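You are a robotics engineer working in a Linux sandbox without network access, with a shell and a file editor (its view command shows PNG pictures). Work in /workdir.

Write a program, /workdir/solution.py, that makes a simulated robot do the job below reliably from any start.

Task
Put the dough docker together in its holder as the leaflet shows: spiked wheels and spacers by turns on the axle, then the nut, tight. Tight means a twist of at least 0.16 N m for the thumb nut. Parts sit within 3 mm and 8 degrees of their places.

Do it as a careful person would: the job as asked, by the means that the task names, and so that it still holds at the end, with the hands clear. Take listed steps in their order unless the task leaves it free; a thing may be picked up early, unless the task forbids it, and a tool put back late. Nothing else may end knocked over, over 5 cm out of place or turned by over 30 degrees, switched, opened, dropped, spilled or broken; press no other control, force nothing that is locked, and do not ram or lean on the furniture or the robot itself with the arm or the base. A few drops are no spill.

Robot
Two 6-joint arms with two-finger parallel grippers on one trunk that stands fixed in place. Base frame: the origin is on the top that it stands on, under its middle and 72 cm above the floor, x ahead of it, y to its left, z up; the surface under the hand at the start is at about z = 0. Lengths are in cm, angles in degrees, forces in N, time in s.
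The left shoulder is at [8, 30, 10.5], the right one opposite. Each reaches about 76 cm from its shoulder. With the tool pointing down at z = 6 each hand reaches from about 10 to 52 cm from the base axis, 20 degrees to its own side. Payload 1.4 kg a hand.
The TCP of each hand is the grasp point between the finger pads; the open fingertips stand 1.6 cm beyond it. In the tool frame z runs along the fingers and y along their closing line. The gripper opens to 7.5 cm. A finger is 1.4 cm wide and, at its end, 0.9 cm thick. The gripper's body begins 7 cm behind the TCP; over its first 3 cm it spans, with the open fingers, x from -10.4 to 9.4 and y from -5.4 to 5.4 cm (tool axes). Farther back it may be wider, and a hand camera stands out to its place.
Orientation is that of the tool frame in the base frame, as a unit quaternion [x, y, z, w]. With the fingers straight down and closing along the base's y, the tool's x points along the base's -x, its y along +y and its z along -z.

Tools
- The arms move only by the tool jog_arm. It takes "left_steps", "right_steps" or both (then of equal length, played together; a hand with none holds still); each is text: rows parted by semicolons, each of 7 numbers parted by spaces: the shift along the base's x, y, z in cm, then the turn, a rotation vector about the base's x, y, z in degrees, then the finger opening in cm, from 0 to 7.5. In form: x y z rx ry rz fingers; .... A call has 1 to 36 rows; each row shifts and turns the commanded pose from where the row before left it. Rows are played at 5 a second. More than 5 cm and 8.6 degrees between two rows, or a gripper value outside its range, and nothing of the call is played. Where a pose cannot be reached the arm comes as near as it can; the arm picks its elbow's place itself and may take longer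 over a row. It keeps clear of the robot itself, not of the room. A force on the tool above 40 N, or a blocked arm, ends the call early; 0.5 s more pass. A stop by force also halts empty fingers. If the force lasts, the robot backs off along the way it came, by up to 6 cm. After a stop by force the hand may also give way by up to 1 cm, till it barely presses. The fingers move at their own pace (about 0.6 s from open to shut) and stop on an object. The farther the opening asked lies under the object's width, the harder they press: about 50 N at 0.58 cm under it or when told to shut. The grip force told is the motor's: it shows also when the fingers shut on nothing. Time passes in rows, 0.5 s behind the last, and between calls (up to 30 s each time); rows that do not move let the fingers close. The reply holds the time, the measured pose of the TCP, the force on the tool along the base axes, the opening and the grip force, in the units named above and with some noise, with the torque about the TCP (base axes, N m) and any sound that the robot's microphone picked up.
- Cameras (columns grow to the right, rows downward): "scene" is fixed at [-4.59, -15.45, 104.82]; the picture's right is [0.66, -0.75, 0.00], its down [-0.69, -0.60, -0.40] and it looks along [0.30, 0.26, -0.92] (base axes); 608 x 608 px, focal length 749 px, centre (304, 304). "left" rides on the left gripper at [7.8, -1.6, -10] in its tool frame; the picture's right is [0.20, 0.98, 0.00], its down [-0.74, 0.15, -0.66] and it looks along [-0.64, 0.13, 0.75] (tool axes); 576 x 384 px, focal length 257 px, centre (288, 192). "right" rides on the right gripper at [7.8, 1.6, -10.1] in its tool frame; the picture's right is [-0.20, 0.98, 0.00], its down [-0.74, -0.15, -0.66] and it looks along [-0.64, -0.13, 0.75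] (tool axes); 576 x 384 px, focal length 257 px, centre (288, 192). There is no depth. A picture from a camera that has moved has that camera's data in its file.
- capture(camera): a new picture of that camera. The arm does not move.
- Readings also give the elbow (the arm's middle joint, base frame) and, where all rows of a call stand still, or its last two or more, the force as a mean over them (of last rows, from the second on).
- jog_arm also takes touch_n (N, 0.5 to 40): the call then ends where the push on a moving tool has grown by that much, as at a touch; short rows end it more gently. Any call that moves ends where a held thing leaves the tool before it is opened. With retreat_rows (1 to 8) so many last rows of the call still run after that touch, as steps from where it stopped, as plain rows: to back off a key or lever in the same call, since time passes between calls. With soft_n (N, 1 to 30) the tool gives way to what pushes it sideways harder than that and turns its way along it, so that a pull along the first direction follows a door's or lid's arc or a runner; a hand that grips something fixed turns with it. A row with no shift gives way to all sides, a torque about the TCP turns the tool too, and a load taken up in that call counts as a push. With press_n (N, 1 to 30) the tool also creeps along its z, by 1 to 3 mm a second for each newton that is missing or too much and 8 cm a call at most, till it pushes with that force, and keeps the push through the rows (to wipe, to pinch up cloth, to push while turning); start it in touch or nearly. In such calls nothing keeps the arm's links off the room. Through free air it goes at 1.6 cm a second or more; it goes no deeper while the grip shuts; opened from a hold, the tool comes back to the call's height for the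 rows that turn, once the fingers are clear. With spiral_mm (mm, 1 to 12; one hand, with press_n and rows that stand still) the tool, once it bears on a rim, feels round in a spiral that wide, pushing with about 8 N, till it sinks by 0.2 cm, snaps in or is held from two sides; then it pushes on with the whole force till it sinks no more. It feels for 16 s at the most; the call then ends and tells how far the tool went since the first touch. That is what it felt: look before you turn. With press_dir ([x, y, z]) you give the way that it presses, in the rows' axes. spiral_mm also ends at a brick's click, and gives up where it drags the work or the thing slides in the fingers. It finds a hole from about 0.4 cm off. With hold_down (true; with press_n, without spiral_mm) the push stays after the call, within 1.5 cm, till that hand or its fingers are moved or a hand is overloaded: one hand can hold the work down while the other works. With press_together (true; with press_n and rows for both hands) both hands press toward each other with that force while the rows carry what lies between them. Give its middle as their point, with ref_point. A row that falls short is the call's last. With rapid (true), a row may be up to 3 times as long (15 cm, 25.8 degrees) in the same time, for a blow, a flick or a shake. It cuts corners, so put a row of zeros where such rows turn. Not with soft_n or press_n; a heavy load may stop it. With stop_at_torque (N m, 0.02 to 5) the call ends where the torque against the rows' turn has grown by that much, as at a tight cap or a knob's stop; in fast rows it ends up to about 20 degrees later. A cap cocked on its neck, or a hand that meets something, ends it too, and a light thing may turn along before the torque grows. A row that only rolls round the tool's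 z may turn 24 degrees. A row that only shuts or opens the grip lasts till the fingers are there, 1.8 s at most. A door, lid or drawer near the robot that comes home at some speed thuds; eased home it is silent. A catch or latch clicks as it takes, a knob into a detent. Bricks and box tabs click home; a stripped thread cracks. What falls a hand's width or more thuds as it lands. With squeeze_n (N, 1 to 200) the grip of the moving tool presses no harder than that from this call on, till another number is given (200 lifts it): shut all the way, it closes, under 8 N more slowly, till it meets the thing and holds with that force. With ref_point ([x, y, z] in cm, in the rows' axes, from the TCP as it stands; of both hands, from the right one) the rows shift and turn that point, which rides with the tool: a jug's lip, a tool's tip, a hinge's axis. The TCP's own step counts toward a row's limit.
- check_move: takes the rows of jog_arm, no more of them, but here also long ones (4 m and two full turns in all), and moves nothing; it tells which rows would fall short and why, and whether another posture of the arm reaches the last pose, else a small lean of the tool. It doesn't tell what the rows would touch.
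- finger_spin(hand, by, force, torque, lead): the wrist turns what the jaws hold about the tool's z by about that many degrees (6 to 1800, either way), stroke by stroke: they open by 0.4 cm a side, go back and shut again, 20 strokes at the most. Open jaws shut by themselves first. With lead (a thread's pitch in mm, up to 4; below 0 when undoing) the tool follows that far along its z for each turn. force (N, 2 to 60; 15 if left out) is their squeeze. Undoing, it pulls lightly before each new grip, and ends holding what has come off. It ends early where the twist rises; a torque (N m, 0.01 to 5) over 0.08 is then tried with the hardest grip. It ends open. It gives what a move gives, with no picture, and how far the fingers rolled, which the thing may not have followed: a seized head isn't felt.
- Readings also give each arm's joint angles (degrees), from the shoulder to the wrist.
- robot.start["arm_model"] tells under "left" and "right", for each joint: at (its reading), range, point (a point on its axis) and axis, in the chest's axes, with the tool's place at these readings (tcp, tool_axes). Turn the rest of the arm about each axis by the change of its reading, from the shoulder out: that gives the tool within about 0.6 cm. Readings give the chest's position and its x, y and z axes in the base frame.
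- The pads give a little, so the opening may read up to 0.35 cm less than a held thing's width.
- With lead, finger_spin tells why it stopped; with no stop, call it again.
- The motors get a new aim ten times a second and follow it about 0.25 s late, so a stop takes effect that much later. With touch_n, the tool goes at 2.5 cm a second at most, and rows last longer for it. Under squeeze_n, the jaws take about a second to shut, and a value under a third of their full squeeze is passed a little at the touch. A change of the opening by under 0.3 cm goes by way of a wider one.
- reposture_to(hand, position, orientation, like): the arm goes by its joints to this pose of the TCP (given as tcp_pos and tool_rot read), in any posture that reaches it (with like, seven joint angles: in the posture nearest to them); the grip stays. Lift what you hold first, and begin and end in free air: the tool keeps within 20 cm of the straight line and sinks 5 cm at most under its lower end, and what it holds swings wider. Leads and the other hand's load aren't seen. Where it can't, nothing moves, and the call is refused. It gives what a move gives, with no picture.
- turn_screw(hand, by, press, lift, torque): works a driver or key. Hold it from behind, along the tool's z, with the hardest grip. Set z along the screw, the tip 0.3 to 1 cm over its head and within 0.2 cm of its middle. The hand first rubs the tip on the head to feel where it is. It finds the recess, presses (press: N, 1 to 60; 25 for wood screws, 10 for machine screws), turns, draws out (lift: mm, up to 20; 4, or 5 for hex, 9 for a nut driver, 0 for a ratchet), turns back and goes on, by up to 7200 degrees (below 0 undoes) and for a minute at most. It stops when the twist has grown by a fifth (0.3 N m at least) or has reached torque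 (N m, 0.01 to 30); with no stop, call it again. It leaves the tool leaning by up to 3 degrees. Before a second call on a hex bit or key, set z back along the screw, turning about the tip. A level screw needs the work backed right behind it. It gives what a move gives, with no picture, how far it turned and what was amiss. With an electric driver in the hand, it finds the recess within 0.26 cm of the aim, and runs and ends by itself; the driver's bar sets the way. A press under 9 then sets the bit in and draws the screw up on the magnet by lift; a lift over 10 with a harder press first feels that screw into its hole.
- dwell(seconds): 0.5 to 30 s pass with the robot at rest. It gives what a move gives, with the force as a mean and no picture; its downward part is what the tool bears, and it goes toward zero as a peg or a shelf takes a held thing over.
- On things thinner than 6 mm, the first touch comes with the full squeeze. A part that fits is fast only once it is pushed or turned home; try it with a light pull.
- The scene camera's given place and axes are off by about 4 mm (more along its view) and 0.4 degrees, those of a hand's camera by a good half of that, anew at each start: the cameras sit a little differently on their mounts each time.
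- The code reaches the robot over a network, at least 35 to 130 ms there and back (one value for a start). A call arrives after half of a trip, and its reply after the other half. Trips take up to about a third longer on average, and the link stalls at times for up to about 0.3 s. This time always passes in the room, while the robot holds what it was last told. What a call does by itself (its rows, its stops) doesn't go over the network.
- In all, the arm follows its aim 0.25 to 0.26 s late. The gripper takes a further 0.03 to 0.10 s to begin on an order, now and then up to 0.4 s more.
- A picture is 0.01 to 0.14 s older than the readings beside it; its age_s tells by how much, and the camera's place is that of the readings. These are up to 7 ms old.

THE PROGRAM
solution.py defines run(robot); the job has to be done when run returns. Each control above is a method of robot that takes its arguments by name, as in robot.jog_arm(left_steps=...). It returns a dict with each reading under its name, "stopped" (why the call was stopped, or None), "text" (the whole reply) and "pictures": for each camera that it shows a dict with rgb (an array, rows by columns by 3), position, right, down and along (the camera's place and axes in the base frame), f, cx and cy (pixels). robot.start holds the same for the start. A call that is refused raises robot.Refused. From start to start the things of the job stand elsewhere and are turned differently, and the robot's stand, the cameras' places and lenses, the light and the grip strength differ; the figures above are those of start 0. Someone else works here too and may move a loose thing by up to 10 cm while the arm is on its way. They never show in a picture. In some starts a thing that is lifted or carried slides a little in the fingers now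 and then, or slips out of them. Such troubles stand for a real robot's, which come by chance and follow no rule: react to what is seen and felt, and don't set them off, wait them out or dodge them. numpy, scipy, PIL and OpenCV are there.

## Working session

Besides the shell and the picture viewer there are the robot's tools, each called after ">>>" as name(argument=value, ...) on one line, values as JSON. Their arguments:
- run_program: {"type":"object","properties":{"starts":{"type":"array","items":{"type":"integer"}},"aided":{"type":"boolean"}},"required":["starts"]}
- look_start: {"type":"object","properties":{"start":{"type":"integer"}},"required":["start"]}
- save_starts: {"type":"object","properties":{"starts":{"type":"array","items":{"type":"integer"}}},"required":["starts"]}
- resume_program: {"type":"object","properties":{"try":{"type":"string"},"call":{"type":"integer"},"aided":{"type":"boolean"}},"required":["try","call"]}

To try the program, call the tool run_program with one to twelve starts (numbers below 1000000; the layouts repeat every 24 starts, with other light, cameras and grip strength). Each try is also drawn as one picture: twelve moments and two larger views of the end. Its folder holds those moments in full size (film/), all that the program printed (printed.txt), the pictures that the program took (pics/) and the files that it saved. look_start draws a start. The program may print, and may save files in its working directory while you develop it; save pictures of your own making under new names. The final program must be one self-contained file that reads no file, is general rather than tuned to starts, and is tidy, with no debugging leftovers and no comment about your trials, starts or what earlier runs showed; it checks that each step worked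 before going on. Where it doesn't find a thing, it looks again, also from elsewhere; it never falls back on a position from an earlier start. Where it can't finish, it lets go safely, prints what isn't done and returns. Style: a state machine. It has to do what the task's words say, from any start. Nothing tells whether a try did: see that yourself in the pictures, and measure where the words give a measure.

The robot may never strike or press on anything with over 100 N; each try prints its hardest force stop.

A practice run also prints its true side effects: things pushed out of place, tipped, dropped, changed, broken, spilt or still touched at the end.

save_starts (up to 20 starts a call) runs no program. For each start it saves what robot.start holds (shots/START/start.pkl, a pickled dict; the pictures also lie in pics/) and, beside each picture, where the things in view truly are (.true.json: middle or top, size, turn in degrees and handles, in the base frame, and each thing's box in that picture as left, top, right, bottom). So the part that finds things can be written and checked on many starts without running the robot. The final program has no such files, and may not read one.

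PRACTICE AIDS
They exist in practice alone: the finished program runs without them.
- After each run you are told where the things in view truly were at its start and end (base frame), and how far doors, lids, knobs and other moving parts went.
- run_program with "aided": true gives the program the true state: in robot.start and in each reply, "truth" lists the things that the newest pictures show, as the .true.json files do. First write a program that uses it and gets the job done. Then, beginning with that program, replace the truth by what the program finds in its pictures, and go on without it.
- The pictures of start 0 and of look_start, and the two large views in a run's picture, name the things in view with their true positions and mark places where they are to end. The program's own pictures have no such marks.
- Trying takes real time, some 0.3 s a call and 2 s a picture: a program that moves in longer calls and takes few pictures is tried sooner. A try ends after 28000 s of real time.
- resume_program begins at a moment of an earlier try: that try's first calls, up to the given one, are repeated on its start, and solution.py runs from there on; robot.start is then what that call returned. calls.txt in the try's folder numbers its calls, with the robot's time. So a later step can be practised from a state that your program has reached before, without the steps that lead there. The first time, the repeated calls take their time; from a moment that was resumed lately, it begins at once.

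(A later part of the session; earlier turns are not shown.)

```bash
cd /workdir && ls && wc -l src/*.py && cat src/h_job.py
```

```text
__pycache__
build.py
carve.py
carve2.py
collect.py
dev.py
devhead.py
devtail.py
devtail_main.py
errfit.py
exp.py
exp_drop.py
exp_nut.py
final.py
fric.pkl
fric.py
kin.py
last.sh
lib.py
o.sh
pics
rect.py
runs
sfm.py
shots
show.py
solution.py
src
stack1.py
start0
t1.py
t2.py
t3.py
t4.py
t5.py
t6.py
t7.py
t8.py
t9.py
track.py
v
vt.py
   63 src/a_head.py
   73 src/b_chain.py
   59 src/c_things.py
  153 src/d_view.py
  154 src/e_world.py
  100 src/f_room.py
  178 src/g_arm.py
  452 src/h_job.py
 1232 total


# ---------------------------------------------------------------- the job

# Where the left hand looks at the table from (x, y, azimuth, lean); the right hand mirrors them.
LOOKOUTS = [(30, 28, -30, 22), (38, 18, -75, 25), (34, 10, -120, 25), (20, 15, -55, 25), (13, 6, -20, 25), (14, 6, -85, 25)]
AZIMUTHS = np.arange(-180, 180, 5.0)
LEANS = (0, 10, 20, 25, 30, 35, 40)     # the arms reach the axle's top only with leaning fingers
SQUEEZE = 22
HOVER = 2.5                     # gap between a part and the axle's tip while they are lined up
SEARCH = [(0, 0), (0, 0), (0.15, 0), (-0.15, 0), (0, 0.15), (0, -0.15), (0.28, 0), (-0.28, 0)]
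NUT_SEAT, NUT_LEAN = 13.85, 25
TWIST = 0.28                    # N m on the nut, beyond the joints' friction; 0.16 counts as tight
MOST_SETBACKS = 25


class State(Enum):
    SURVEY = auto()
    CHOOSE = auto()
    GRASP = auto()
    THREAD = auto()
    LOWER = auto()
    VERIFY = auto()
    SET_DOWN = auto()
    SCREW = auto()
    TIGHTEN = auto()
    RECOVER = auto()
    FINISH = auto()
    DONE = auto()


@dataclass
class Plan:
    """How to take a part; one taken with a lean that is of no use at the axle is first set down elsewhere."""
    mark: Mark
    arm: Arm
    azimuth: float
    lean: float
    direct: bool

    def like(self, other, within):
        return self.mark is other.mark and self.arm is other.arm \
            and max(abs(wrapped(self.azimuth - other.azimuth)), abs(self.lean - other.lean)) < within


def grasp_pose(place, azimuth, lean):
    """The tool's pose with the fingertips just clear of the table, on either side of a place."""
    cos, sin = heading(lean)[:2]
    height = 1.7 * cos + 0.6 * abs(sin) + 0.15
    behind = ((height - 0.7) * sin - lean / 200) / cos
    return pose(place * [1, 1, 0] + height * UP - behind * heading(azimuth), hand_axes(azimuth, lean))


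def wrapped(angle, period=360):
    return (angle + period / 2) % period - period / 2


class Job:
    def __init__(self, robot):
        self.robot, self.arms = robot, [Arm(robot, hand) for hand in HANDS]
        self.world = World({arm.hand: arm.chain for arm in self.arms})
        self.room = Room(self.world)
        self.tip = self.plan = self.entry = self.stroke = None
        self.tried, self.idle_torques = [], []
        self.held = None        # the mouth of the bore of the part in the fingers, in the tool frame
        self.seated, self.setbacks, self.tight = 0, 0, False

    def run(self):
        state = State.SURVEY
        while state is not State.DONE:
            note("==", state.name, self.seated)  #dev
            try:
                state = getattr(self, state.name.lower())()
            except (Setback, self.robot.Refused) as setback:
                print(f"{state.name.lower()}: {setback}")
                self.setbacks += 1
                state = State.DONE if state is State.FINISH else \
                    State.RECOVER if self.setbacks < MOST_SETBACKS else State.FINISH

    @property
    def kind(self):
        return ORDER[self.seated]

    # ------------------------------------------------------------ looking

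    def look(self, arm=None):
        camera = arm.hand if arm else "scene"
        view = View(camera, self.robot.capture(camera=camera)["pictures"][camera], *((arm.reading, arm.way) if arm else ()))
        self.world.place_camera(view)
        if arm:
            view.hidden = view.cover([carry(view.tool, solid) for solid in hand_solids(arm.width)])
        return view

    def scan(self, arm=None):
        """Take a picture and learn from it what lies on the table."""
        view = self.look(arm)
        fingers = view.hidden
        carried = [] if self.held is None else [carry(view.tool, self.held) + drum(self.kind.radius + 0.3, -self.kind.height - 0.3, 0.3)]
        view.hidden = fingers | view.cover(self.room.solids() + carried, 1)
        self.world.absorb(view)
        self.room.add(view)
        view.hidden = fingers
        return view

    def sight_tip(self, view, reach=0.5):
        """The axle's tip on this picture's ray to it, if it shows clearly."""
        sight = view.measure(THREAD, self.tip.place, reach * norm(view.slope(self.tip.place)[0]))
        note("   tip fit %.2f" % sight.fit, sight.pixel - view.pixels(self.tip.place))  #dev
        if sight.fit < 0.72:
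            return None
        sight.mark, self.tip.sightings = self.tip, self.tip.sightings + 1
        self.world.include(view, [sight])
        return view.nearest(sight.pixel, self.tip.place)

    def sight_bore(self, view, expected):
        """The pixel of the bore of the part in the fingers."""
        sight = view.measure(BORE, expected, 11)
        note("   bore fit %.2f" % sight.fit, sight.pixel - view.pixels(expected), self.plan.arm.width)  #dev
        if sight.fit < 0.78 or not self.kind.widths[0] < self.plan.arm.width < self.kind.widths[1]:
            raise Setback(f"the {self.kind.name} is not well between the fingers")
        return sight.pixel

    def sight_held(self, view):
        """Where the held part's bore is now; a clear shift is taken for a slide up or down in the fingers."""
        bore = carry(view.tool, self.held)
        pixel = self.sight_bore(view, bore)
        if norm(pixel - view.pixels(bore)) > 2.5:
            bore = view.plumb(pixel, bore)
        bore = view.nearest(pixel, bore)
        self.held = carry(np.linalg.inv(view.tool), bore)
        return bore

    def seat_share(self, view):
        """How much of the seat of the part that is due shows that part's colour."""
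        seat = self.tip.place * [1, 1, 0] + (AXLE_TOP if self.kind is NUT else SEATS[self.seated]) * UP
        face = view.cover([seat + ring(0.8 if self.seated else WHEEL.core - 0.3)])
        axle = view.cover([seat + drum(0.5, 0, AXLE_TOP - seat[2])])
        return view.coloured_like(self.kind)[face > axle].mean()

    # ------------------------------------------------------------ planning

    def over_tip(self, azimuth, lean, gap):
        """The tool's pose that has the held part, or one as it would be held, so far over the axle's tip."""
        if self.held is None:
            return shifted(grasp_pose(self.tip.place, azimuth, lean), (self.tip.place[2] + gap) * UP)
        axes = hand_axes(azimuth, lean)
        return pose(self.tip.place + (gap + self.kind.rim) * UP - axes @ self.held, axes)

    def entries(self, arm, lean):
        """Azimuths from which an arm can thread a part, first those with bare table behind the tip."""
        over = self.over_tip(AZIMUTHS, lean, HOVER)
        fine = arm.reaches(shifted(over, 1.8 * UP)) & arm.reaches(shifted(over, -8 * UP))
        eyes = carry(over, arm.eye)[:, None, None]
        rays = self.tip.place + np.array([0.3, -0.6, -1.5])[:, None, None] * UP - eyes
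        behind = (eyes + rays * (np.array([8.0, 4.0, 0.7])[:, None] - eyes[..., 2:]) / rays[..., 2:])
        bare = np.minimum(self.room.known_gaps(behind, self.world.loose()),
                          on_map(self.room.unknown_distance, behind[:, :, 2:], 0.0)).min((1, 2)).clip(max=2.2)
        cost = np.abs(wrapped(AZIMUTHS - bearing(self.tip.place - arm.chain.foot))) / 40 - bare
        return [azimuth for _, azimuth in sorted(zip(cost[fine], AZIMUTHS[fine]))]

    def plans(self, mark, direct, least_spare):
        """The ways of taking a part that leave the hand enough room, the best first."""
        rated = []
        azimuths = AZIMUTHS[::3] + mark.yaw % 15 if mark.kind.period else AZIMUTHS[::2]
        for lean in LEANS:
            grasps = grasp_pose(mark.place, azimuths, lean)
            spare, merit = self.room.clearance(grasps, mark.kind.opening, mark)
            for arm in self.arms:
                span = (mark.place - arm.chain.foot)[:2]
                strain = np.abs(wrapped(azimuths - bearing(span))) / 200 + abs(norm(span) - 28) / 50 + abs(lean - 20) / 40
                seen = self.room.in_sight(carry(shifted(grasps, 2.2 * UP), arm.eye), mark.place)
                fine = arm.reaches(grasps) & arm.reaches(shifted(grasps, 4 * UP)) & (spare > least_spare)
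                for k in np.flatnonzero(fine):
                    plan = Plan(mark, arm, azimuths[k], lean, direct[arm, lean])
                    plan.dev = "merit %.2f spare %.2f seen %d" % (merit[k], spare[k], seen[k])  #dev
                    repeats = sum(plan.like(other, 20) for other in self.tried)
                    rated.append((merit[k] - strain[k] + plan.direct + seen[k] - 1.5 * repeats, plan))
        return [plan for _, plan in sorted(rated, key=lambda t: -t[0])]

    def make_way(self, arm):
        for other in self.arms:
            if other is not arm:
                other.park()

    # ------------------------------------------------------------ the states

    def survey(self):
        """Find the parts, the holder and the axle's tip, and with them the errors of arms and cameras."""
        self.make_way(None)
        self.room.views, self.room.holder, self.tip = [], None, None
        self.scan()
        for arm in self.arms:
            self.make_way(arm)
            for x, y, azimuth, lean in LOOKOUTS:
                route = arm.route(pose((x, y * arm.side, 0), hand_axes(azimuth * arm.side, lean)))
                if arm.allowed(route):
                    arm.move(*route)
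                    self.scan(arm)
            if not self.room.find_holder():
                continue
            self.room.find_obstacles()
            self.tip = self.tip or self.world.add(Mark(THREAD, self.room.holder[:3, 3] + AXLE_TOP * UP))
            tried = []
            for azimuth in self.entries(arm, 28):
                route = arm.route(shifted(self.over_tip(azimuth, 28, 0), -1.5 * heading(azimuth)))
                if len(tried) < 3 and all(abs(azimuth - other) >= 25 for other in tried) and arm.allowed(route):
                    arm.move(*route)
                    self.sight_tip(self.scan(arm), 0.6 if self.tip.sightings else 1.3)
                    tried.append(azimuth)
        if not self.tip or self.tip.sightings < 2:
            self.tip = None
            raise Setback("the axle was not found")
        self.room.holder[:2, 3] = self.tip.place[:2]
        note("tip", self.tip.place, [(m.kind.name, m.sightings, m.place[:2]) for m in self.world.loose()])  #dev
        return State.CHOOSE

    def choose(self):
        """Pick a part, an arm and a direction.  Parts near the axle go first, as the stack will be in their way."""
        def rank(mark):
            return norm((mark.place - self.tip.place)[:2]) + 10 * (mark.sightings < 2) \
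                + 6 * sum(plan.mark is mark for plan in self.tried)

        self.room.find_obstacles()
        direct = {(arm, lean): lean >= 15 and len(self.entries(arm, lean)) > 8 for arm in self.arms for lean in LEANS}
        refused = []
        for least_spare in (-0.1, -0.7):
            for mark in sorted(self.world.loose(self.kind), key=rank):
                enough = len(refused) + 30
                for plan in self.plans(mark, direct, least_spare):
                    if len(refused) < enough and not any(plan.like(other, 8) for other in refused):
                        self.make_way(plan.arm)
                        grasp, plan.arm.opening = grasp_pose(mark.place, plan.azimuth, plan.lean), mark.kind.opening
                        note("plan", plan.mark.place, plan.arm.hand, plan.azimuth, plan.lean, plan.direct, plan.dev)  #dev
                        if plan.arm.allowed(plan.arm.route(grasp) + plan.arm.descent(grasp), 0.4):
                            self.plan = plan
                            return State.GRASP
                        note("     ", plan.arm.verdict[:150])  #dev
                        refused.append(plan)
        self.tip = None
        raise Setback(f"no {self.kind.name} can be seen and reached")

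    def grasp(self):
        """Come down over the part, correcting by sight, and take it."""
        plan, arm, kind = self.plan, self.plan.arm, self.kind

        def locate():
            view = self.scan(arm)
            sight = next((sight for sight in view.sights if sight.mark is plan.mark), None) \
                or view.measure(kind, plan.mark.place, 8)
            note("   located %.2f" % sight.fit, sight.mark is not None, sight.pixel - view.pixels(plan.mark.place))  #dev
            if sight.fit < FAIR_FIT:
                raise Setback(f"the {kind.name} is not where it was")
            return view.at_height(sight.pixel, kind.height / 2)

        def around(place, above=0.0):
            return shifted(grasp_pose(place, plan.azimuth, plan.lean), above * UP)

        self.tried.append(plan)
        arm.move(*arm.route(around(plan.mark.place)), arm.solve(around(plan.mark.place, 7)))
        arm.move(*arm.descent(around(locate(), 2.2)))
        place = locate()
        grasp = around(place)
        arm.settle(around(place, 2.2), 0.12)
        arm.move(arm.solve(grasp), learn=False)
        note("   down", (grasp - arm.pose)[:3, 3], turn_between(arm.pose, grasp), arm.force)  #dev
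        if 0.12 < (arm.pose - grasp)[2, 3] < 0.5:
            arm.shift((grasp - arm.pose)[2, 3] * UP, learn=False)
            note("   down", (grasp - arm.pose)[:3, 3], turn_between(arm.pose, grasp), arm.force)  #dev
        if (arm.pose - grasp)[2, 3] > 0.3:
            raise Setback(f"the fingers do not get down beside the {kind.name}")
        arm.grip(0, squeeze_n=SQUEEZE)
        view = self.look(arm)
        expected = (place + (view.tool - grasp)[:3, 3]) * [1, 1, 0] + kind.rim * UP
        self.held = carry(np.linalg.inv(view.tool), view.at_height(self.sight_bore(view, expected), kind.rim))
        note("   held", self.held, "yaw", wrapped(plan.mark.yaw - plan.azimuth, 30), (grasp - arm.pose)[:3, 3])  #dev
        plan.mark.there = False
        return State.THREAD if plan.direct else State.SET_DOWN

    def line_up(self, aside):
        """Bring the held part over the tip by sight.  Returns where its bore's mouth is when it lies on the tip."""
        arm, axes = self.plan.arm, hand_axes(self.entry, self.plan.lean)
        for _ in range(3):
            view = self.scan(arm)
            tip, bore = self.sight_tip(view), self.sight_held(view)
            goal = (self.tip.place if tip is None else tip) + aside + self.kind.rim * UP
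            note("   miss", goal - bore)  #dev
            arm.settle(pose(goal + HOVER * UP - axes @ self.held, axes), 0.07, self.held)
            if norm((goal - bore)[:2]) < 0.2:
                break
        return goal

    def thread(self):
        """Carry the part to the axle and put it over the tip."""
        arm, lean = self.plan.arm, self.plan.lean
        for self.entry in self.entries(arm, lean)[:12]:
            over = self.over_tip(self.entry, lean, HOVER)
            route = arm.route(over) + arm.descent(over)
            if arm.allowed(route + [arm.solve(shifted(over, -8 * UP))]):
                break
            note("   entry refused", self.entry, arm.verdict[:150])  #dev
        else:
            return State.SET_DOWN
        note("   entry", self.entry)  #dev
        arm.move(*route)
        for ahead, left in SEARCH:
            goal = self.line_up(ahead * heading(self.entry) + left * heading(self.entry + 90))
            arm.shift(goal - 0.8 * UP - carry(arm.pose, self.held), pace=0.5, learn=False)
            sunk = (goal - self.sight_held(self.look(arm)))[2]
            note("   sunk %.2f" % sunk, goal - carry(arm.pose, self.held), arm.force, arm.aim - arm.angles)  #dev
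            if sunk > (0.22 if self.kind is NUT else 0.5):     # the nut soon meets the thread, and is then fast on it
                return State.LOWER
            arm.move(arm.solve(shifted(arm.pose, 2 * UP)), *arm.descent(self.over_tip(self.entry, lean, HOVER)))
        return State.SET_DOWN

    def lower(self):
        """Take the part down the axle as far as the hand can go, and let go."""
        arm = self.plan.arm
        underside = carry(arm.pose, self.held)[2] - self.kind.rim
        goal = max(SEATS[self.seated] + 0.25, AXLE_TOP - 5)
        if self.kind is not NUT:
            arm.shift((goal - underside) * UP, pace=0.6, learn=False)
        note("   low", carry(arm.pose, self.held)[2] - self.kind.rim - goal, arm.force)  #dev
        arm.grip(self.kind.opening)
        self.held = None
        return State.VERIFY

    def verify(self):
        """Look at the stack, and count the part that was due if it is there."""
        arm, handle = self.plan.arm, bearing(self.room.holder[:3, 0])
        azimuths = AZIMUTHS[np.abs(wrapped(AZIMUTHS - handle)) < 125]
        shares, tried = [], []
        for azimuth in sorted(azimuths, key=lambda a: abs(wrapped(a - bearing(self.tip.place - arm.chain.foot)))):
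            if all(abs(azimuth - other) >= 30 for other in tried):
                tried.append(azimuth)
                arm.move(*arm.route(pose(self.tip.place - 5 * heading(azimuth), hand_axes(azimuth, 22))))
                shares.append(self.seat_share(self.scan(arm)))
                note("   share %.2f" % shares[-1])  #dev
                if abs(np.mean(shares) - 0.5) > 0.25 or len(shares) == 3:
                    break
        if np.mean(shares) > 0.5:
            self.room.stack_top = SEATS[self.seated + 1]
            if self.kind is NUT:
                return State.SCREW
            self.seated += 1
        return State.CHOOSE

    def set_down(self):
        """Lay the part on a free spot, to be taken anew."""
        arm, spots = self.plan.arm, GRID[::8, ::8].reshape(-1, 3)
        free = np.minimum(self.room.known_gaps(spots, self.world.loose()), on_map(self.room.unknown_distance, spots, 0.0))
        merit = free.clip(max=8) - abs(norm(spots - arm.chain.foot) - 28) / 5 - norm(spots - arm.pose[:3, 3]) / 20
        for spot in spots[np.argsort(-merit)[:15]]:
            turns = np.arange(-60, 61, 15)
            places = grasp_pose(spot, bearing(spot - arm.chain.foot) + turns, self.plan.lean)
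            place = shifted(places[np.argmax(self.room.clearance(places, self.kind.opening)[1] - abs(turns) / 200)], 0.3 * UP)
            route = arm.route(place) + arm.descent(place)
            if arm.allowed(route):
                arm.move(*route, learn=False)
                arm.grip(self.kind.opening)
                self.held = None
                arm.shift(7 * UP)
                self.scan(arm)
                return State.CHOOSE
        raise Setback(f"there is no spot to lay the {self.kind.name} on")

    def around_nut(self, azimuth, underside):
        return shifted(grasp_pose(self.tip.place, azimuth, NUT_LEAN), np.multiply.outer(underside + 0.2, UP))

    def swing(self, azimuth, underside, step=7.0, **options):
        """Take the hand round the axle to an azimuth.  Returns why it was stopped, if it was."""
        arm = self.plan.arm
        turn = wrapped(azimuth - bearing(-arm.pose[:3, 0]))
        path = arm.solve(self.around_nut(azimuth - turn * (1 - eased(abs(turn) / step)[:, 0]), underside))
        return arm.follow(np.vstack([arm.angles, path]), **options)

    def sight_nut(self, underside):
        """How high the underside of the nut on the axle is."""
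        view, middle = self.look(self.plan.arm), self.tip.place * [1, 1, 0] + (underside + NUT.height / 2) * UP
        sight = view.measure(NUT, middle, 10)
        seen = view.plumb(sight.pixel, middle)[2] - NUT.height / 2
        note("   nut %.2f seen %.2f fit %.2f" % (underside, seen, sight.fit), [(t['centre'], t['yaw'], t['tilt']) for t in self.robot.truth if t['name'] == 'thumb nut'])  #dev
        if sight.fit < 0.5:
            raise Setback("the nut is not seen on the axle")
        return seen

    def screw(self):
        """Run the nut down in strokes round the axle, with so light a grip that it slips once the nut is seated."""
        arm, underside = self.plan.arm, AXLE_TOP - 0.7
        turns = bearing(self.tip.place - arm.chain.foot) + np.arange(-65, 66, 5.0)
        fine = arm.reaches(self.around_nut(turns, underside + 0.5)) & arm.reaches(self.around_nut(turns, NUT_SEAT - 0.5))
        turns = turns[ndimage.binary_propagation(np.arange(len(turns)) == len(turns) // 2, mask=fine)]
        first, last = self.stroke = turns[-1], turns[0]
        start, arm.opening = self.around_nut(turns.mean(), underside), NUT.opening
        note("   strokes", first, last)  #dev
        arm.move(*arm.route(start), *arm.descent(shifted(start, 2 * UP)))
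        arm.move(arm.solve(start))
        for _ in range(45):
            arm.opening = NUT.opening
            self.swing(first, underside)
            underside = (underside + self.sight_nut(underside)) / 2
            arm.grip(0, squeeze_n=12)
            stop = self.swing(last, underside - 0.17, learn=False, stop_at_torque=0.15)
            note("      torque %.2f" % arm.torque, stop and stop[:18], arm.width, arm.force)  #dev
            if not stop and arm.torque < 0.2:
                self.idle_torques.append(arm.torque)
            elif underside < NUT_SEAT + 0.45:
                return State.TIGHTEN
            underside -= 0.04
        raise Setback("the nut does not run down")

    def tighten(self):
        """Twist the seated nut on in small steps until it bears the twist at rest."""
        arm, last = self.plan.arm, self.stroke[1]
        friction = np.median(self.idle_torques) if self.idle_torques else 0.15
        for squeeze in (24, 24, 24, 28, 32, 36):
            arm.opening = NUT.opening
            self.swing(last + 45, NUT_SEAT)
            underside = self.sight_nut(NUT_SEAT)
            arm.grip(0, squeeze_n=squeeze)
            for azimuth in last + np.arange(40, -1, -5):
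                self.swing(azimuth, NUT_SEAT - 0.05, learn=False)
                note("      twist %.2f - %.2f" % (arm.torque, friction), arm.width, arm.force)  #dev
                if arm.torque - friction > TWIST:
                    arm.grip(NUT.opening)
                    self.tight = abs(underside - NUT_SEAT) < 0.45
                    return State.FINISH
        raise Setback("the nut does not get tight")

    def recover(self):
        """Keep only a part that is well held and clear of the axle; else let go, get clear and look round."""
        if self.plan:
            arm = self.plan.arm
            if self.held is not None and not arm.lost and self.kind.widths[0] < arm.width < self.kind.widths[1]:
                offset = carry(arm.pose, self.held) - self.kind.rim * UP - self.tip.place
                if norm(offset[:2]) > 0.6 or offset[2] > (0.3 if self.kind is NUT else -0.4):
                    return State.SET_DOWN
            arm.grip(self.kind.opening)
            self.held = None
        if not self.tip:
            return State.SURVEY
        self.make_way(None)
        self.scan()
        note("   marks", [(m.kind.name, m.sightings, m.place[:2]) for m in self.world.loose()])  #dev
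        return State.VERIFY if self.plan else State.CHOOSE

    def finish(self):
        self.make_way(None)
        return State.DONE


def run(robot):
    Job(robot).run()
```

```bash
cd /workdir && cat src/a_head.py src/b_chain.py src/c_things.py src/g_arm.py
```

```text
"""Put the dough docker together: wheels and spacers by turns on the axle, then the nut, tight.

Lengths are in cm and angles in degrees.  Poses are 4 x 4 matrices in the base frame.
"""
from contextlib import suppress
from dataclasses import dataclass
from enum import Enum, auto

import cv2
import numpy as np
from scipy import ndimage
from scipy.spatial.transform import Rotation

HANDS = ("left", "right")
UP = np.array([0.0, 0.0, 1.0])


# ---------------------------------------------------------------- geometry

def norm(v):
    return np.linalg.norm(v, axis=-1)


def unit(v):
    return v / norm(v)[..., None]


def rotation(vector):
    vector = np.asarray(vector, float)
    return Rotation.from_rotvec(vector.reshape(-1, 3), degrees=True).as_matrix().reshape(*vector.shape, 3)


def turn_between(a, b):
    """The rotation vector, about the base axes, that turns pose a into pose b."""
    change = b[..., :3, :3] @ np.swapaxes(a[..., :3, :3], -1, -2)
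    return Rotation.from_matrix(change.reshape(-1, 3, 3)).as_rotvec(degrees=True).reshape(change.shape[:-1])


def pose(place=(0, 0, 0), axes=np.eye(3)):
    place = np.asarray(place, float)
    result = np.zeros((*np.broadcast_shapes(place.shape[:-1], axes.shape[:-2]), 4, 4))
    result[..., :3, :3], result[..., :3, 3], result[..., 3, 3] = axes, place, 1
    return result


def carry(frame, points):
    """Points given in a frame, in the coordinates that the frame is given in."""
    return np.asarray(points, float) @ np.swapaxes(frame[..., :3, :3], -1, -2) + (
        frame[..., None, :3, 3] if np.ndim(points) > 1 else frame[..., :3, 3])


def heading(azimuth):
    angle = np.radians(azimuth)
    return np.stack([np.cos(angle), np.sin(angle), np.zeros_like(angle)], -1)


def bearing(vector):
    return np.degrees(np.arctan2(vector[..., 1], vector[..., 0]))


def hand_axes(azimuth, lean):
    """Tool axes with level closing line and the fingers leaning from straight down toward an azimuth."""
    return rotation(np.multiply.outer(azimuth, UP)) @ rotation(np.multiply.outer(180 - lean, [0, 1, 0]))


# ---------------------------------------------------------------- kinematics

LINK_MASS = np.array([1.5, 1.0, 0.45, 0.4, 0.7])
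JOINT_MARGIN = 2.5


class Chain:
    """Kinematics of one arm.

    `error` holds six numbers each for the joints' zero offsets, their sag under weight, their backlash,
    and the turn and shift of the arm's foot.
    """

    def __init__(self, model, chest):
        self.joints = [i for i, (low, high) in enumerate(model["range"]) if high > low]
        self.at, self.range, points, axes = (np.array(model[key], float)[self.joints]
                                             for key in ("at", "range", "point", "axis"))
        self.points, self.axes = carry(chest, points), unit(axes @ chest[:3, :3].T)
        self.tool = chest @ pose(model["tcp"], Rotation.from_matrix(np.transpose(model["tool_axes"])).as_matrix())
        self.foot = self.points[0] * [1, 1, 0]
        self.error = np.zeros((4, 6))

    def forward(self, q):
        """The tool's pose, and a point on and the direction of each joint's axis."""
        turns = rotation((q - self.at)[..., None] * self.axes)
        links = pose(self.points - (turns @ self.points[..., None])[..., 0], turns)
        for i in range(1, 6):
            links[..., i, :, :] = links[..., i - 1, :, :] @ links[..., i, :, :]
        points = (links[..., :3, :3] @ self.points[..., None])[..., 0] + links[..., :3, 3]
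        return links[..., 5, :, :] @ self.tool, points, (links[..., :3, :3] @ self.axes[..., None])[..., 0]

    def load(self, q):
        """The torque of the arm's weight about each joint, in N m."""
        tool, points, axes = self.forward(q)
        ends = np.concatenate([points[..., 2:, :], (points[..., 5:, :] + tool[..., None, :3, 3]) / 2], -2)
        moments = LINK_MASS[:, None] * (points[..., 1:, :] + ends) / 2
        beyond = np.triu(np.ones((6, 5)), -1)
        levers = beyond @ moments - (beyond @ LINK_MASS)[:, None] * points
        return np.sum(axes * np.cross(levers, -0.098 * UP), -1)

    def less_backlash(self, reading, way):
        """The joints' angles; `way` tells, from -1 to 1, which way each moved last."""
        return reading - self.error[2] * way

    def true(self, q):
        """As forward, for the arm as it truly stands."""
        offset, sag, _, foot = self.error
        tool, points, axes = self.forward(q + offset + sag * self.load(q))
        seat = pose(self.foot + foot[3:], rotation(foot[:3])) @ pose(-self.foot)
        return seat @ tool, carry(seat, points), axes @ seat[:3, :3].T

    def solve(self, target, seed=None):
        """Angles that truly give the target pose(s), and the misses left in place and in direction."""
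        if seed is None:
            swing = (bearing(target[..., :3, 3] - self.foot) - bearing(self.tool[:3, 3] - self.foot)) * self.axes[0, 2]
            seed = np.stack(np.broadcast_arrays(self.at[0] + swing, 5.0, 110.0, 50.0, 90.0, 0.0), -1)
        q = np.array(np.broadcast_to(seed, (*target.shape[:-2], 6)))
        low, high = self.range[:, 0] + JOINT_MARGIN, self.range[:, 1] - JOINT_MARGIN
        for _ in range(40):
            tool, points, axes = self.true(q)
            shift, twist = target[..., :3, 3] - tool[..., :3, 3], turn_between(tool, target)
            miss = np.concatenate([shift, 0.05 * twist], -1)[..., None]
            slope = np.concatenate([np.radians(np.cross(axes, tool[..., None, :3, 3] - points)), 0.05 * axes], -1)
            for _ in range(2):
                step = np.linalg.solve(slope @ np.swapaxes(slope, -1, -2) + 1e-5 * np.eye(6), slope @ miss)[..., 0]
                slope = slope * ~(((q <= low) & (step < 0)) | ((q >= high) & (step > 0)))[..., None]
            largest = np.abs(step).max(-1, keepdims=True)
            q = np.clip(q + step * 25 / np.maximum(largest, 25), low, high)
            if largest.max() < 0.005:
                break
        return q, norm(shift), norm(twist)


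# ---------------------------------------------------------------- the things of the job

def ring(radius, z=0.0, count=32):
    return radius * heading(np.arange(count) * 360 / count) + z * UP


def drum(radius, low, high, top_radius=None, count=32):
    return np.vstack([ring(radius, low, count), ring(top_radius or radius, high, count)])


def block(x0, x1, y0, y1, z0, z1):
    return np.array([(x, y, z) for x in (x0, x1) for y in (y0, y1) for z in (z0, z1)], float)


@dataclass(frozen=True, eq=False)
class Kind:
    name: str
    radius: float
    height: float
    solids: list            # convex pieces about the middle
    core: float = 0.0       # radius of what is solid seen from above
    widths: tuple = ()      # finger openings that a good grip reads
    opening: float = 0.0
    sure_fit: float = 0.0   # how well its silhouette must fit where it is not expected
    period: float = 0.0     # the turn after which it looks the same; 0 if round

    @property
    def rim(self):
        """How high the bore's dark mouth lies over the underside."""
        return self.height - 0.08


SPIKE = drum(0.42, 1.75, 2.9, 0.13, 12) @ rotation([0, 90, 0]).T
WHEEL = Kind("wheel", 2.9, 1.4, [drum(1.8, -0.5, 0.5), drum(1.0, -0.7, 0.7)]
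             + [SPIKE @ rotation(30 * k * UP).T for k in range(12)], 1.9, (5.2, 6.0), 7.2, 0.7, 30)
SPACER = Kind("spacer", 0.95, 1.2, [drum(0.95, -0.6, 0.6)], 0.9, (1.5, 2.0), 3.4, 0.8)
NUT = Kind("nut", 1.6, 1.7, [drum(1.6, -0.45, 0.85)], 1.5, (2.85, 3.3), 4.6, 0.83)
THREAD = Kind("thread", 0.4, 1.4, [np.vstack([drum(0.4, -1.4, -0.1), ring(0.3)])])
BORE = Kind("bore", 0.43, 0.0, [ring(0.43)])
ORDER = [WHEEL, SPACER] * 4 + [WHEEL, NUT]

# The holder with the frame in it, in axes at the foot of the axle with x along the handle.
PLATE = block(-4, 16.5, -3.5, 3.5, 0, 1)
HANDLE = block(6.6, 17.8, -1.2, 1.2, 6.7, 9.1)
HOLDER = [PLATE, HANDLE, block(-2, 5, -2, 2, 0, 2), block(3.6, 6.6, -2.2, 2.2, 0, 8.4),
          block(12.7, 14.7, -2.3, 2.3, 0, 9.1)]
SEATS = 2.0 + np.cumsum([0] + [kind.height for kind in ORDER])      # where each part's underside belongs
AXLE_TOP = 15.4


def hand_solids(opening):
    """Convex pieces of a gripper, in its tool frame."""
    blade = [(0.6, 1.7, 0.45), (-0.7, 1.7, 0.45), (0.7, 0.8, 0.9), (1.3, -6.2, 2.6), (-5.5, -6.2, 2.6), (-5.5, -3.3, 1.6)]
    heel = [(-5.5, -3.3, 1.6), (-9.3, -5.0, 1.6), (-9.4, -7.0, 2.0), (-5.5, -7.0, 2.6)]
    fingers = [np.array([(x, side * (opening / 2 + y), z) for x, z, thick in piece for y in (0, thick)])
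               for piece in (blade, heel) for side in (-1, 1)]
    return fingers + [block(-9.4, 0.8, -4.8, 4.8, -8.7, -6.2), block(-7.2, -1.6, -2.8, 2.8, -16, -8.7)]


# ---------------------------------------------------------------- moving an arm

TRAVEL_HEIGHT = 21.5
FRICTION_LAG = np.array([0.4, 0.6, 0.6, 0.55, 0.55, 0.5])       # first guess of how far each joint trails its aim
LEAD_IN = np.array([1.5, 0, 0, 0, 2.0, 2.0])    # the joints that a descent leaves still come from this far off


class Setback(Exception):
    """A step did not work."""


def shifted(frame, shift):
    return pose(frame[..., :3, 3] + shift, frame[..., :3, :3])


def eased(rows):
    """The shares of a move done after each row, for a move that would take so many rows at its top speed."""
    count = int(rows) + 3
    speed = np.minimum(np.minimum(np.arange(count) + 1, np.arange(count)[::-1] + 0.5), 2)
    return (np.cumsum(speed) / speed.sum())[:, None]


def at_travel_height(frame):
    return shifted(frame, (TRAVEL_HEIGHT - frame[2, 3]) * UP)


class Arm:
    """Moves one arm along paths of joint angles, each aim leading by the lag that it has learnt."""

    def __init__(self, robot, hand):
        start = robot.start
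        self.robot, self.hand, self.side = robot, hand, 1 if hand == "left" else -1
        self.chain = Chain(start["arm_model"][hand], pose(start["chest position"], np.transpose(start["chest axes"])))
        self.lag, self.way = np.array([-FRICTION_LAG, FRICTION_LAG]), np.zeros(6)
        self.read(start)
        self.aim, self.opening = self.reading, min(self.width, 7.5)
        self.parked = self.lost = self.adrift = False
        self.eye = carry(np.linalg.inv(self.pose), start["pictures"][hand]["position"])

    def read(self, reply):
        """Take the joint readings, refined by the finer reading of the TCP."""
        self.width, self.torque = reply[f"{self.hand}_grip_width"], reply[f"{self.hand}_torque"][2]
        self.force = reply[f"{self.hand}_wrist_force"]  #dev
        q = np.array(reply[f"{self.hand}_joint angles"])[self.chain.joints]
        tool, points, axes = self.chain.forward(q)
        slope = np.radians(np.cross(axes, tool[:3, 3] - points))
        miss = reply[f"{self.hand}_tcp_pos"] - tool[:3, 3]
        self.reading = q + slope @ np.linalg.solve(slope.T @ slope + 1e-3 * np.eye(3), miss)

    @property
    def angles(self):
        return self.chain.less_backlash(self.reading, self.way)

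    @property
    def pose(self):
        return self.chain.true(self.angles)[0]

    def solve(self, target):
        return self.chain.solve(target)[0]

    def reaches(self, targets):
        q, shift, twist = self.chain.solve(targets)
        return (shift < 0.03) & (twist < 0.3) & np.all(q - LEAD_IN > self.chain.range[:, 0] + 1, -1)

    def path(self, goals, pace=1.0):
        """Eased steps through some joint angles, with the TCP's radius, bearing and height changing evenly."""
        steps = [self.angles]
        for goal in goals:
            ends = np.array([steps[-1], goal])
            tools = self.chain.true(ends)[0]
            span = tools[:, :3, 3] - self.chain.foot
            polar = np.stack([norm(span[:, :2]), bearing(span), span[:, 2]], -1)
            share = eased(max(norm(span[1] - span[0]) / 3.2, norm(turn_between(*tools)) / 6, np.ptp(ends, axis=0).max() / 7) / pace)
            seeds, (radius, swing, height) = ends[0] + share * (ends[1] - ends[0]), (polar[0] + share * (polar[1] - polar[0])).T
            places = self.chain.foot + radius[:, None] * heading(swing) + height[:, None] * UP
            steps.extend(self.chain.solve(pose(places, self.chain.true(seeds)[0][:, :3, :3]), seeds)[0])
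        return np.array(steps[1:])

    def rows(self, aims):
        tools = self.chain.forward(np.vstack([self.aim, aims]))[0]
        rows = np.c_[np.diff(tools[:, :3, 3], axis=0), turn_between(tools[:-1], tools[1:]), [self.opening] * len(aims)]
        return {f"{self.hand}_steps": "; ".join(" ".join(f"{value:.4f}" for value in row) for row in rows)}

    def aims(self, path):
        """The aims that make the joints follow a path, which way each has moved last, and how far."""
        aims, last = [self.aim], self.angles
        lead, way, swept = self.aim - last, self.way, np.zeros(6)
        for q in path:
            step, last = q - last, q
            lead = lead + (np.where(step > 0, self.lag[1], self.lag[0]) - lead) * np.minimum(abs(step) / 0.25, 1)
            way, swept = np.clip(way + step / 0.15, -1, 1), np.clip(swept + step, -1, 1)
            tools = self.chain.forward(np.array([aims[-1], q + lead]))[0]
            rows = int(max(norm(tools[1, :3, 3] - tools[0, :3, 3]) / 4.6, norm(turn_between(*tools)) / 8)) + 1
            aims.extend(np.linspace(aims[-1], q + lead, rows + 1)[1:])
        return np.array(aims[1:]), way, swept

    def allowed(self, goals, slack=0.0):
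        """Whether the robot would go through these joint angles, and so many cm round the last, without falling short."""
        aims = self.aims(self.path(goals))[0]
        around = shifted(self.chain.true(aims[-1])[0], ring(slack, -slack, 6))
        aims = np.vstack([aims[::-(len(aims) // 30 + 1)][::-1], self.chain.solve(around, aims[-1])[0]])
        try:
            reply = self.robot.check_move(**self.rows(aims))
        except self.robot.Refused:
            return False
        self.verdict = reply["text"]  #dev
        return "fall short" not in reply["text"]

    def anchor(self):
        """Make the robot's commanded pose the aim again; after a row that fell short it is not known."""
        tool = self.chain.forward(self.aim)[0]
        with suppress(self.robot.Refused):
            self.robot.reposture_to(hand=self.hand, position=tool[:3, 3].tolist(),
                                    orientation=Rotation.from_matrix(tool[:3, :3]).as_quat().tolist(),
                                    like=np.insert(self.aim, 2, 0).tolist())
            self.adrift = False
        note("   anchor", not self.adrift)  #dev

    def play(self, aims, **options):
        """Send the aims.  Returns why the call was stopped, if it was."""
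        if self.adrift:
            self.anchor()
        self.parked = False
        for first in range(0, len(aims), 36):
            batch = aims[first:first + 36]
            reply = self.robot.jog_arm(**self.rows(batch), **options)
            self.read(reply)
            self.aim, self.lost = batch[-1], "left the tool" in (reply["stopped"] or "")
            if reply["stopped"] or "out of reach" in reply["text"]:
                self.aim, self.adrift = self.reading, not reply["stopped"]
                note("STOP", self.hand, [l for l in reply["text"].split("\n") if not l.startswith(("time", "left_", "right_", "chest", "left joints", "right joints"))])  #dev
                return reply["stopped"] or "a pose was out of reach"
        return None

    def follow(self, path, learn=True, **options):
        aims, self.way, swept = self.aims(path)
        stop = self.play(aims, **options)
        if learn and not stop:
            for lag, moved in zip(self.lag, (swept < -0.4, swept > 0.4)):
                lag += 0.6 * moved * (np.clip(self.aim - self.angles, -1.8, 1.8) - lag)
        return stop

    def move(self, *goals, pace=1.0, **options):
        stop = self.follow(self.path(goals, pace), **options)
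        if stop:
            raise Setback(f"the {self.hand} arm was stopped: {stop}")

    def shift(self, shift, **options):
        self.move(self.chain.solve(shifted(self.pose, shift), self.angles)[0], **options)

    def grip(self, opening, **options):
        self.opening = opening
        self.play(np.tile(self.aim, (2, 1)), **options)

    def route(self, target):
        """Goals that lead up to the travel height and over to a pose's place."""
        rise = [self.chain.solve(at_travel_height(self.pose), self.angles)[0]] * bool(self.pose[2, 3] < TRAVEL_HEIGHT - 1)
        return rise + [self.solve(at_travel_height(target))]

    def descent(self, target):
        """Goals that come down on a pose with each joint always from the same side."""
        return [self.solve(shifted(target, 1.8 * UP)) - LEAD_IN, self.solve(target)]

    def settle(self, target, tolerance, point=(0, 0, 0)):
        """Come down on a pose anew until a point of the tool misses its place by little."""
        for _ in range(4):
            miss = carry(target, point) - carry(self.pose, point)
            note("   settle", miss, turn_between(self.pose, target), self.aim - self.angles)  #dev
            if norm(miss[:2]) < tolerance and abs(miss[2]) < 0.6:
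                break
            self.move(*self.descent(target))

    def park(self):
        if not self.parked:
            self.move(*self.route(pose((28, 44 * self.side, 0), hand_axes(32 * self.side, 28))))
            self.parked = True
```

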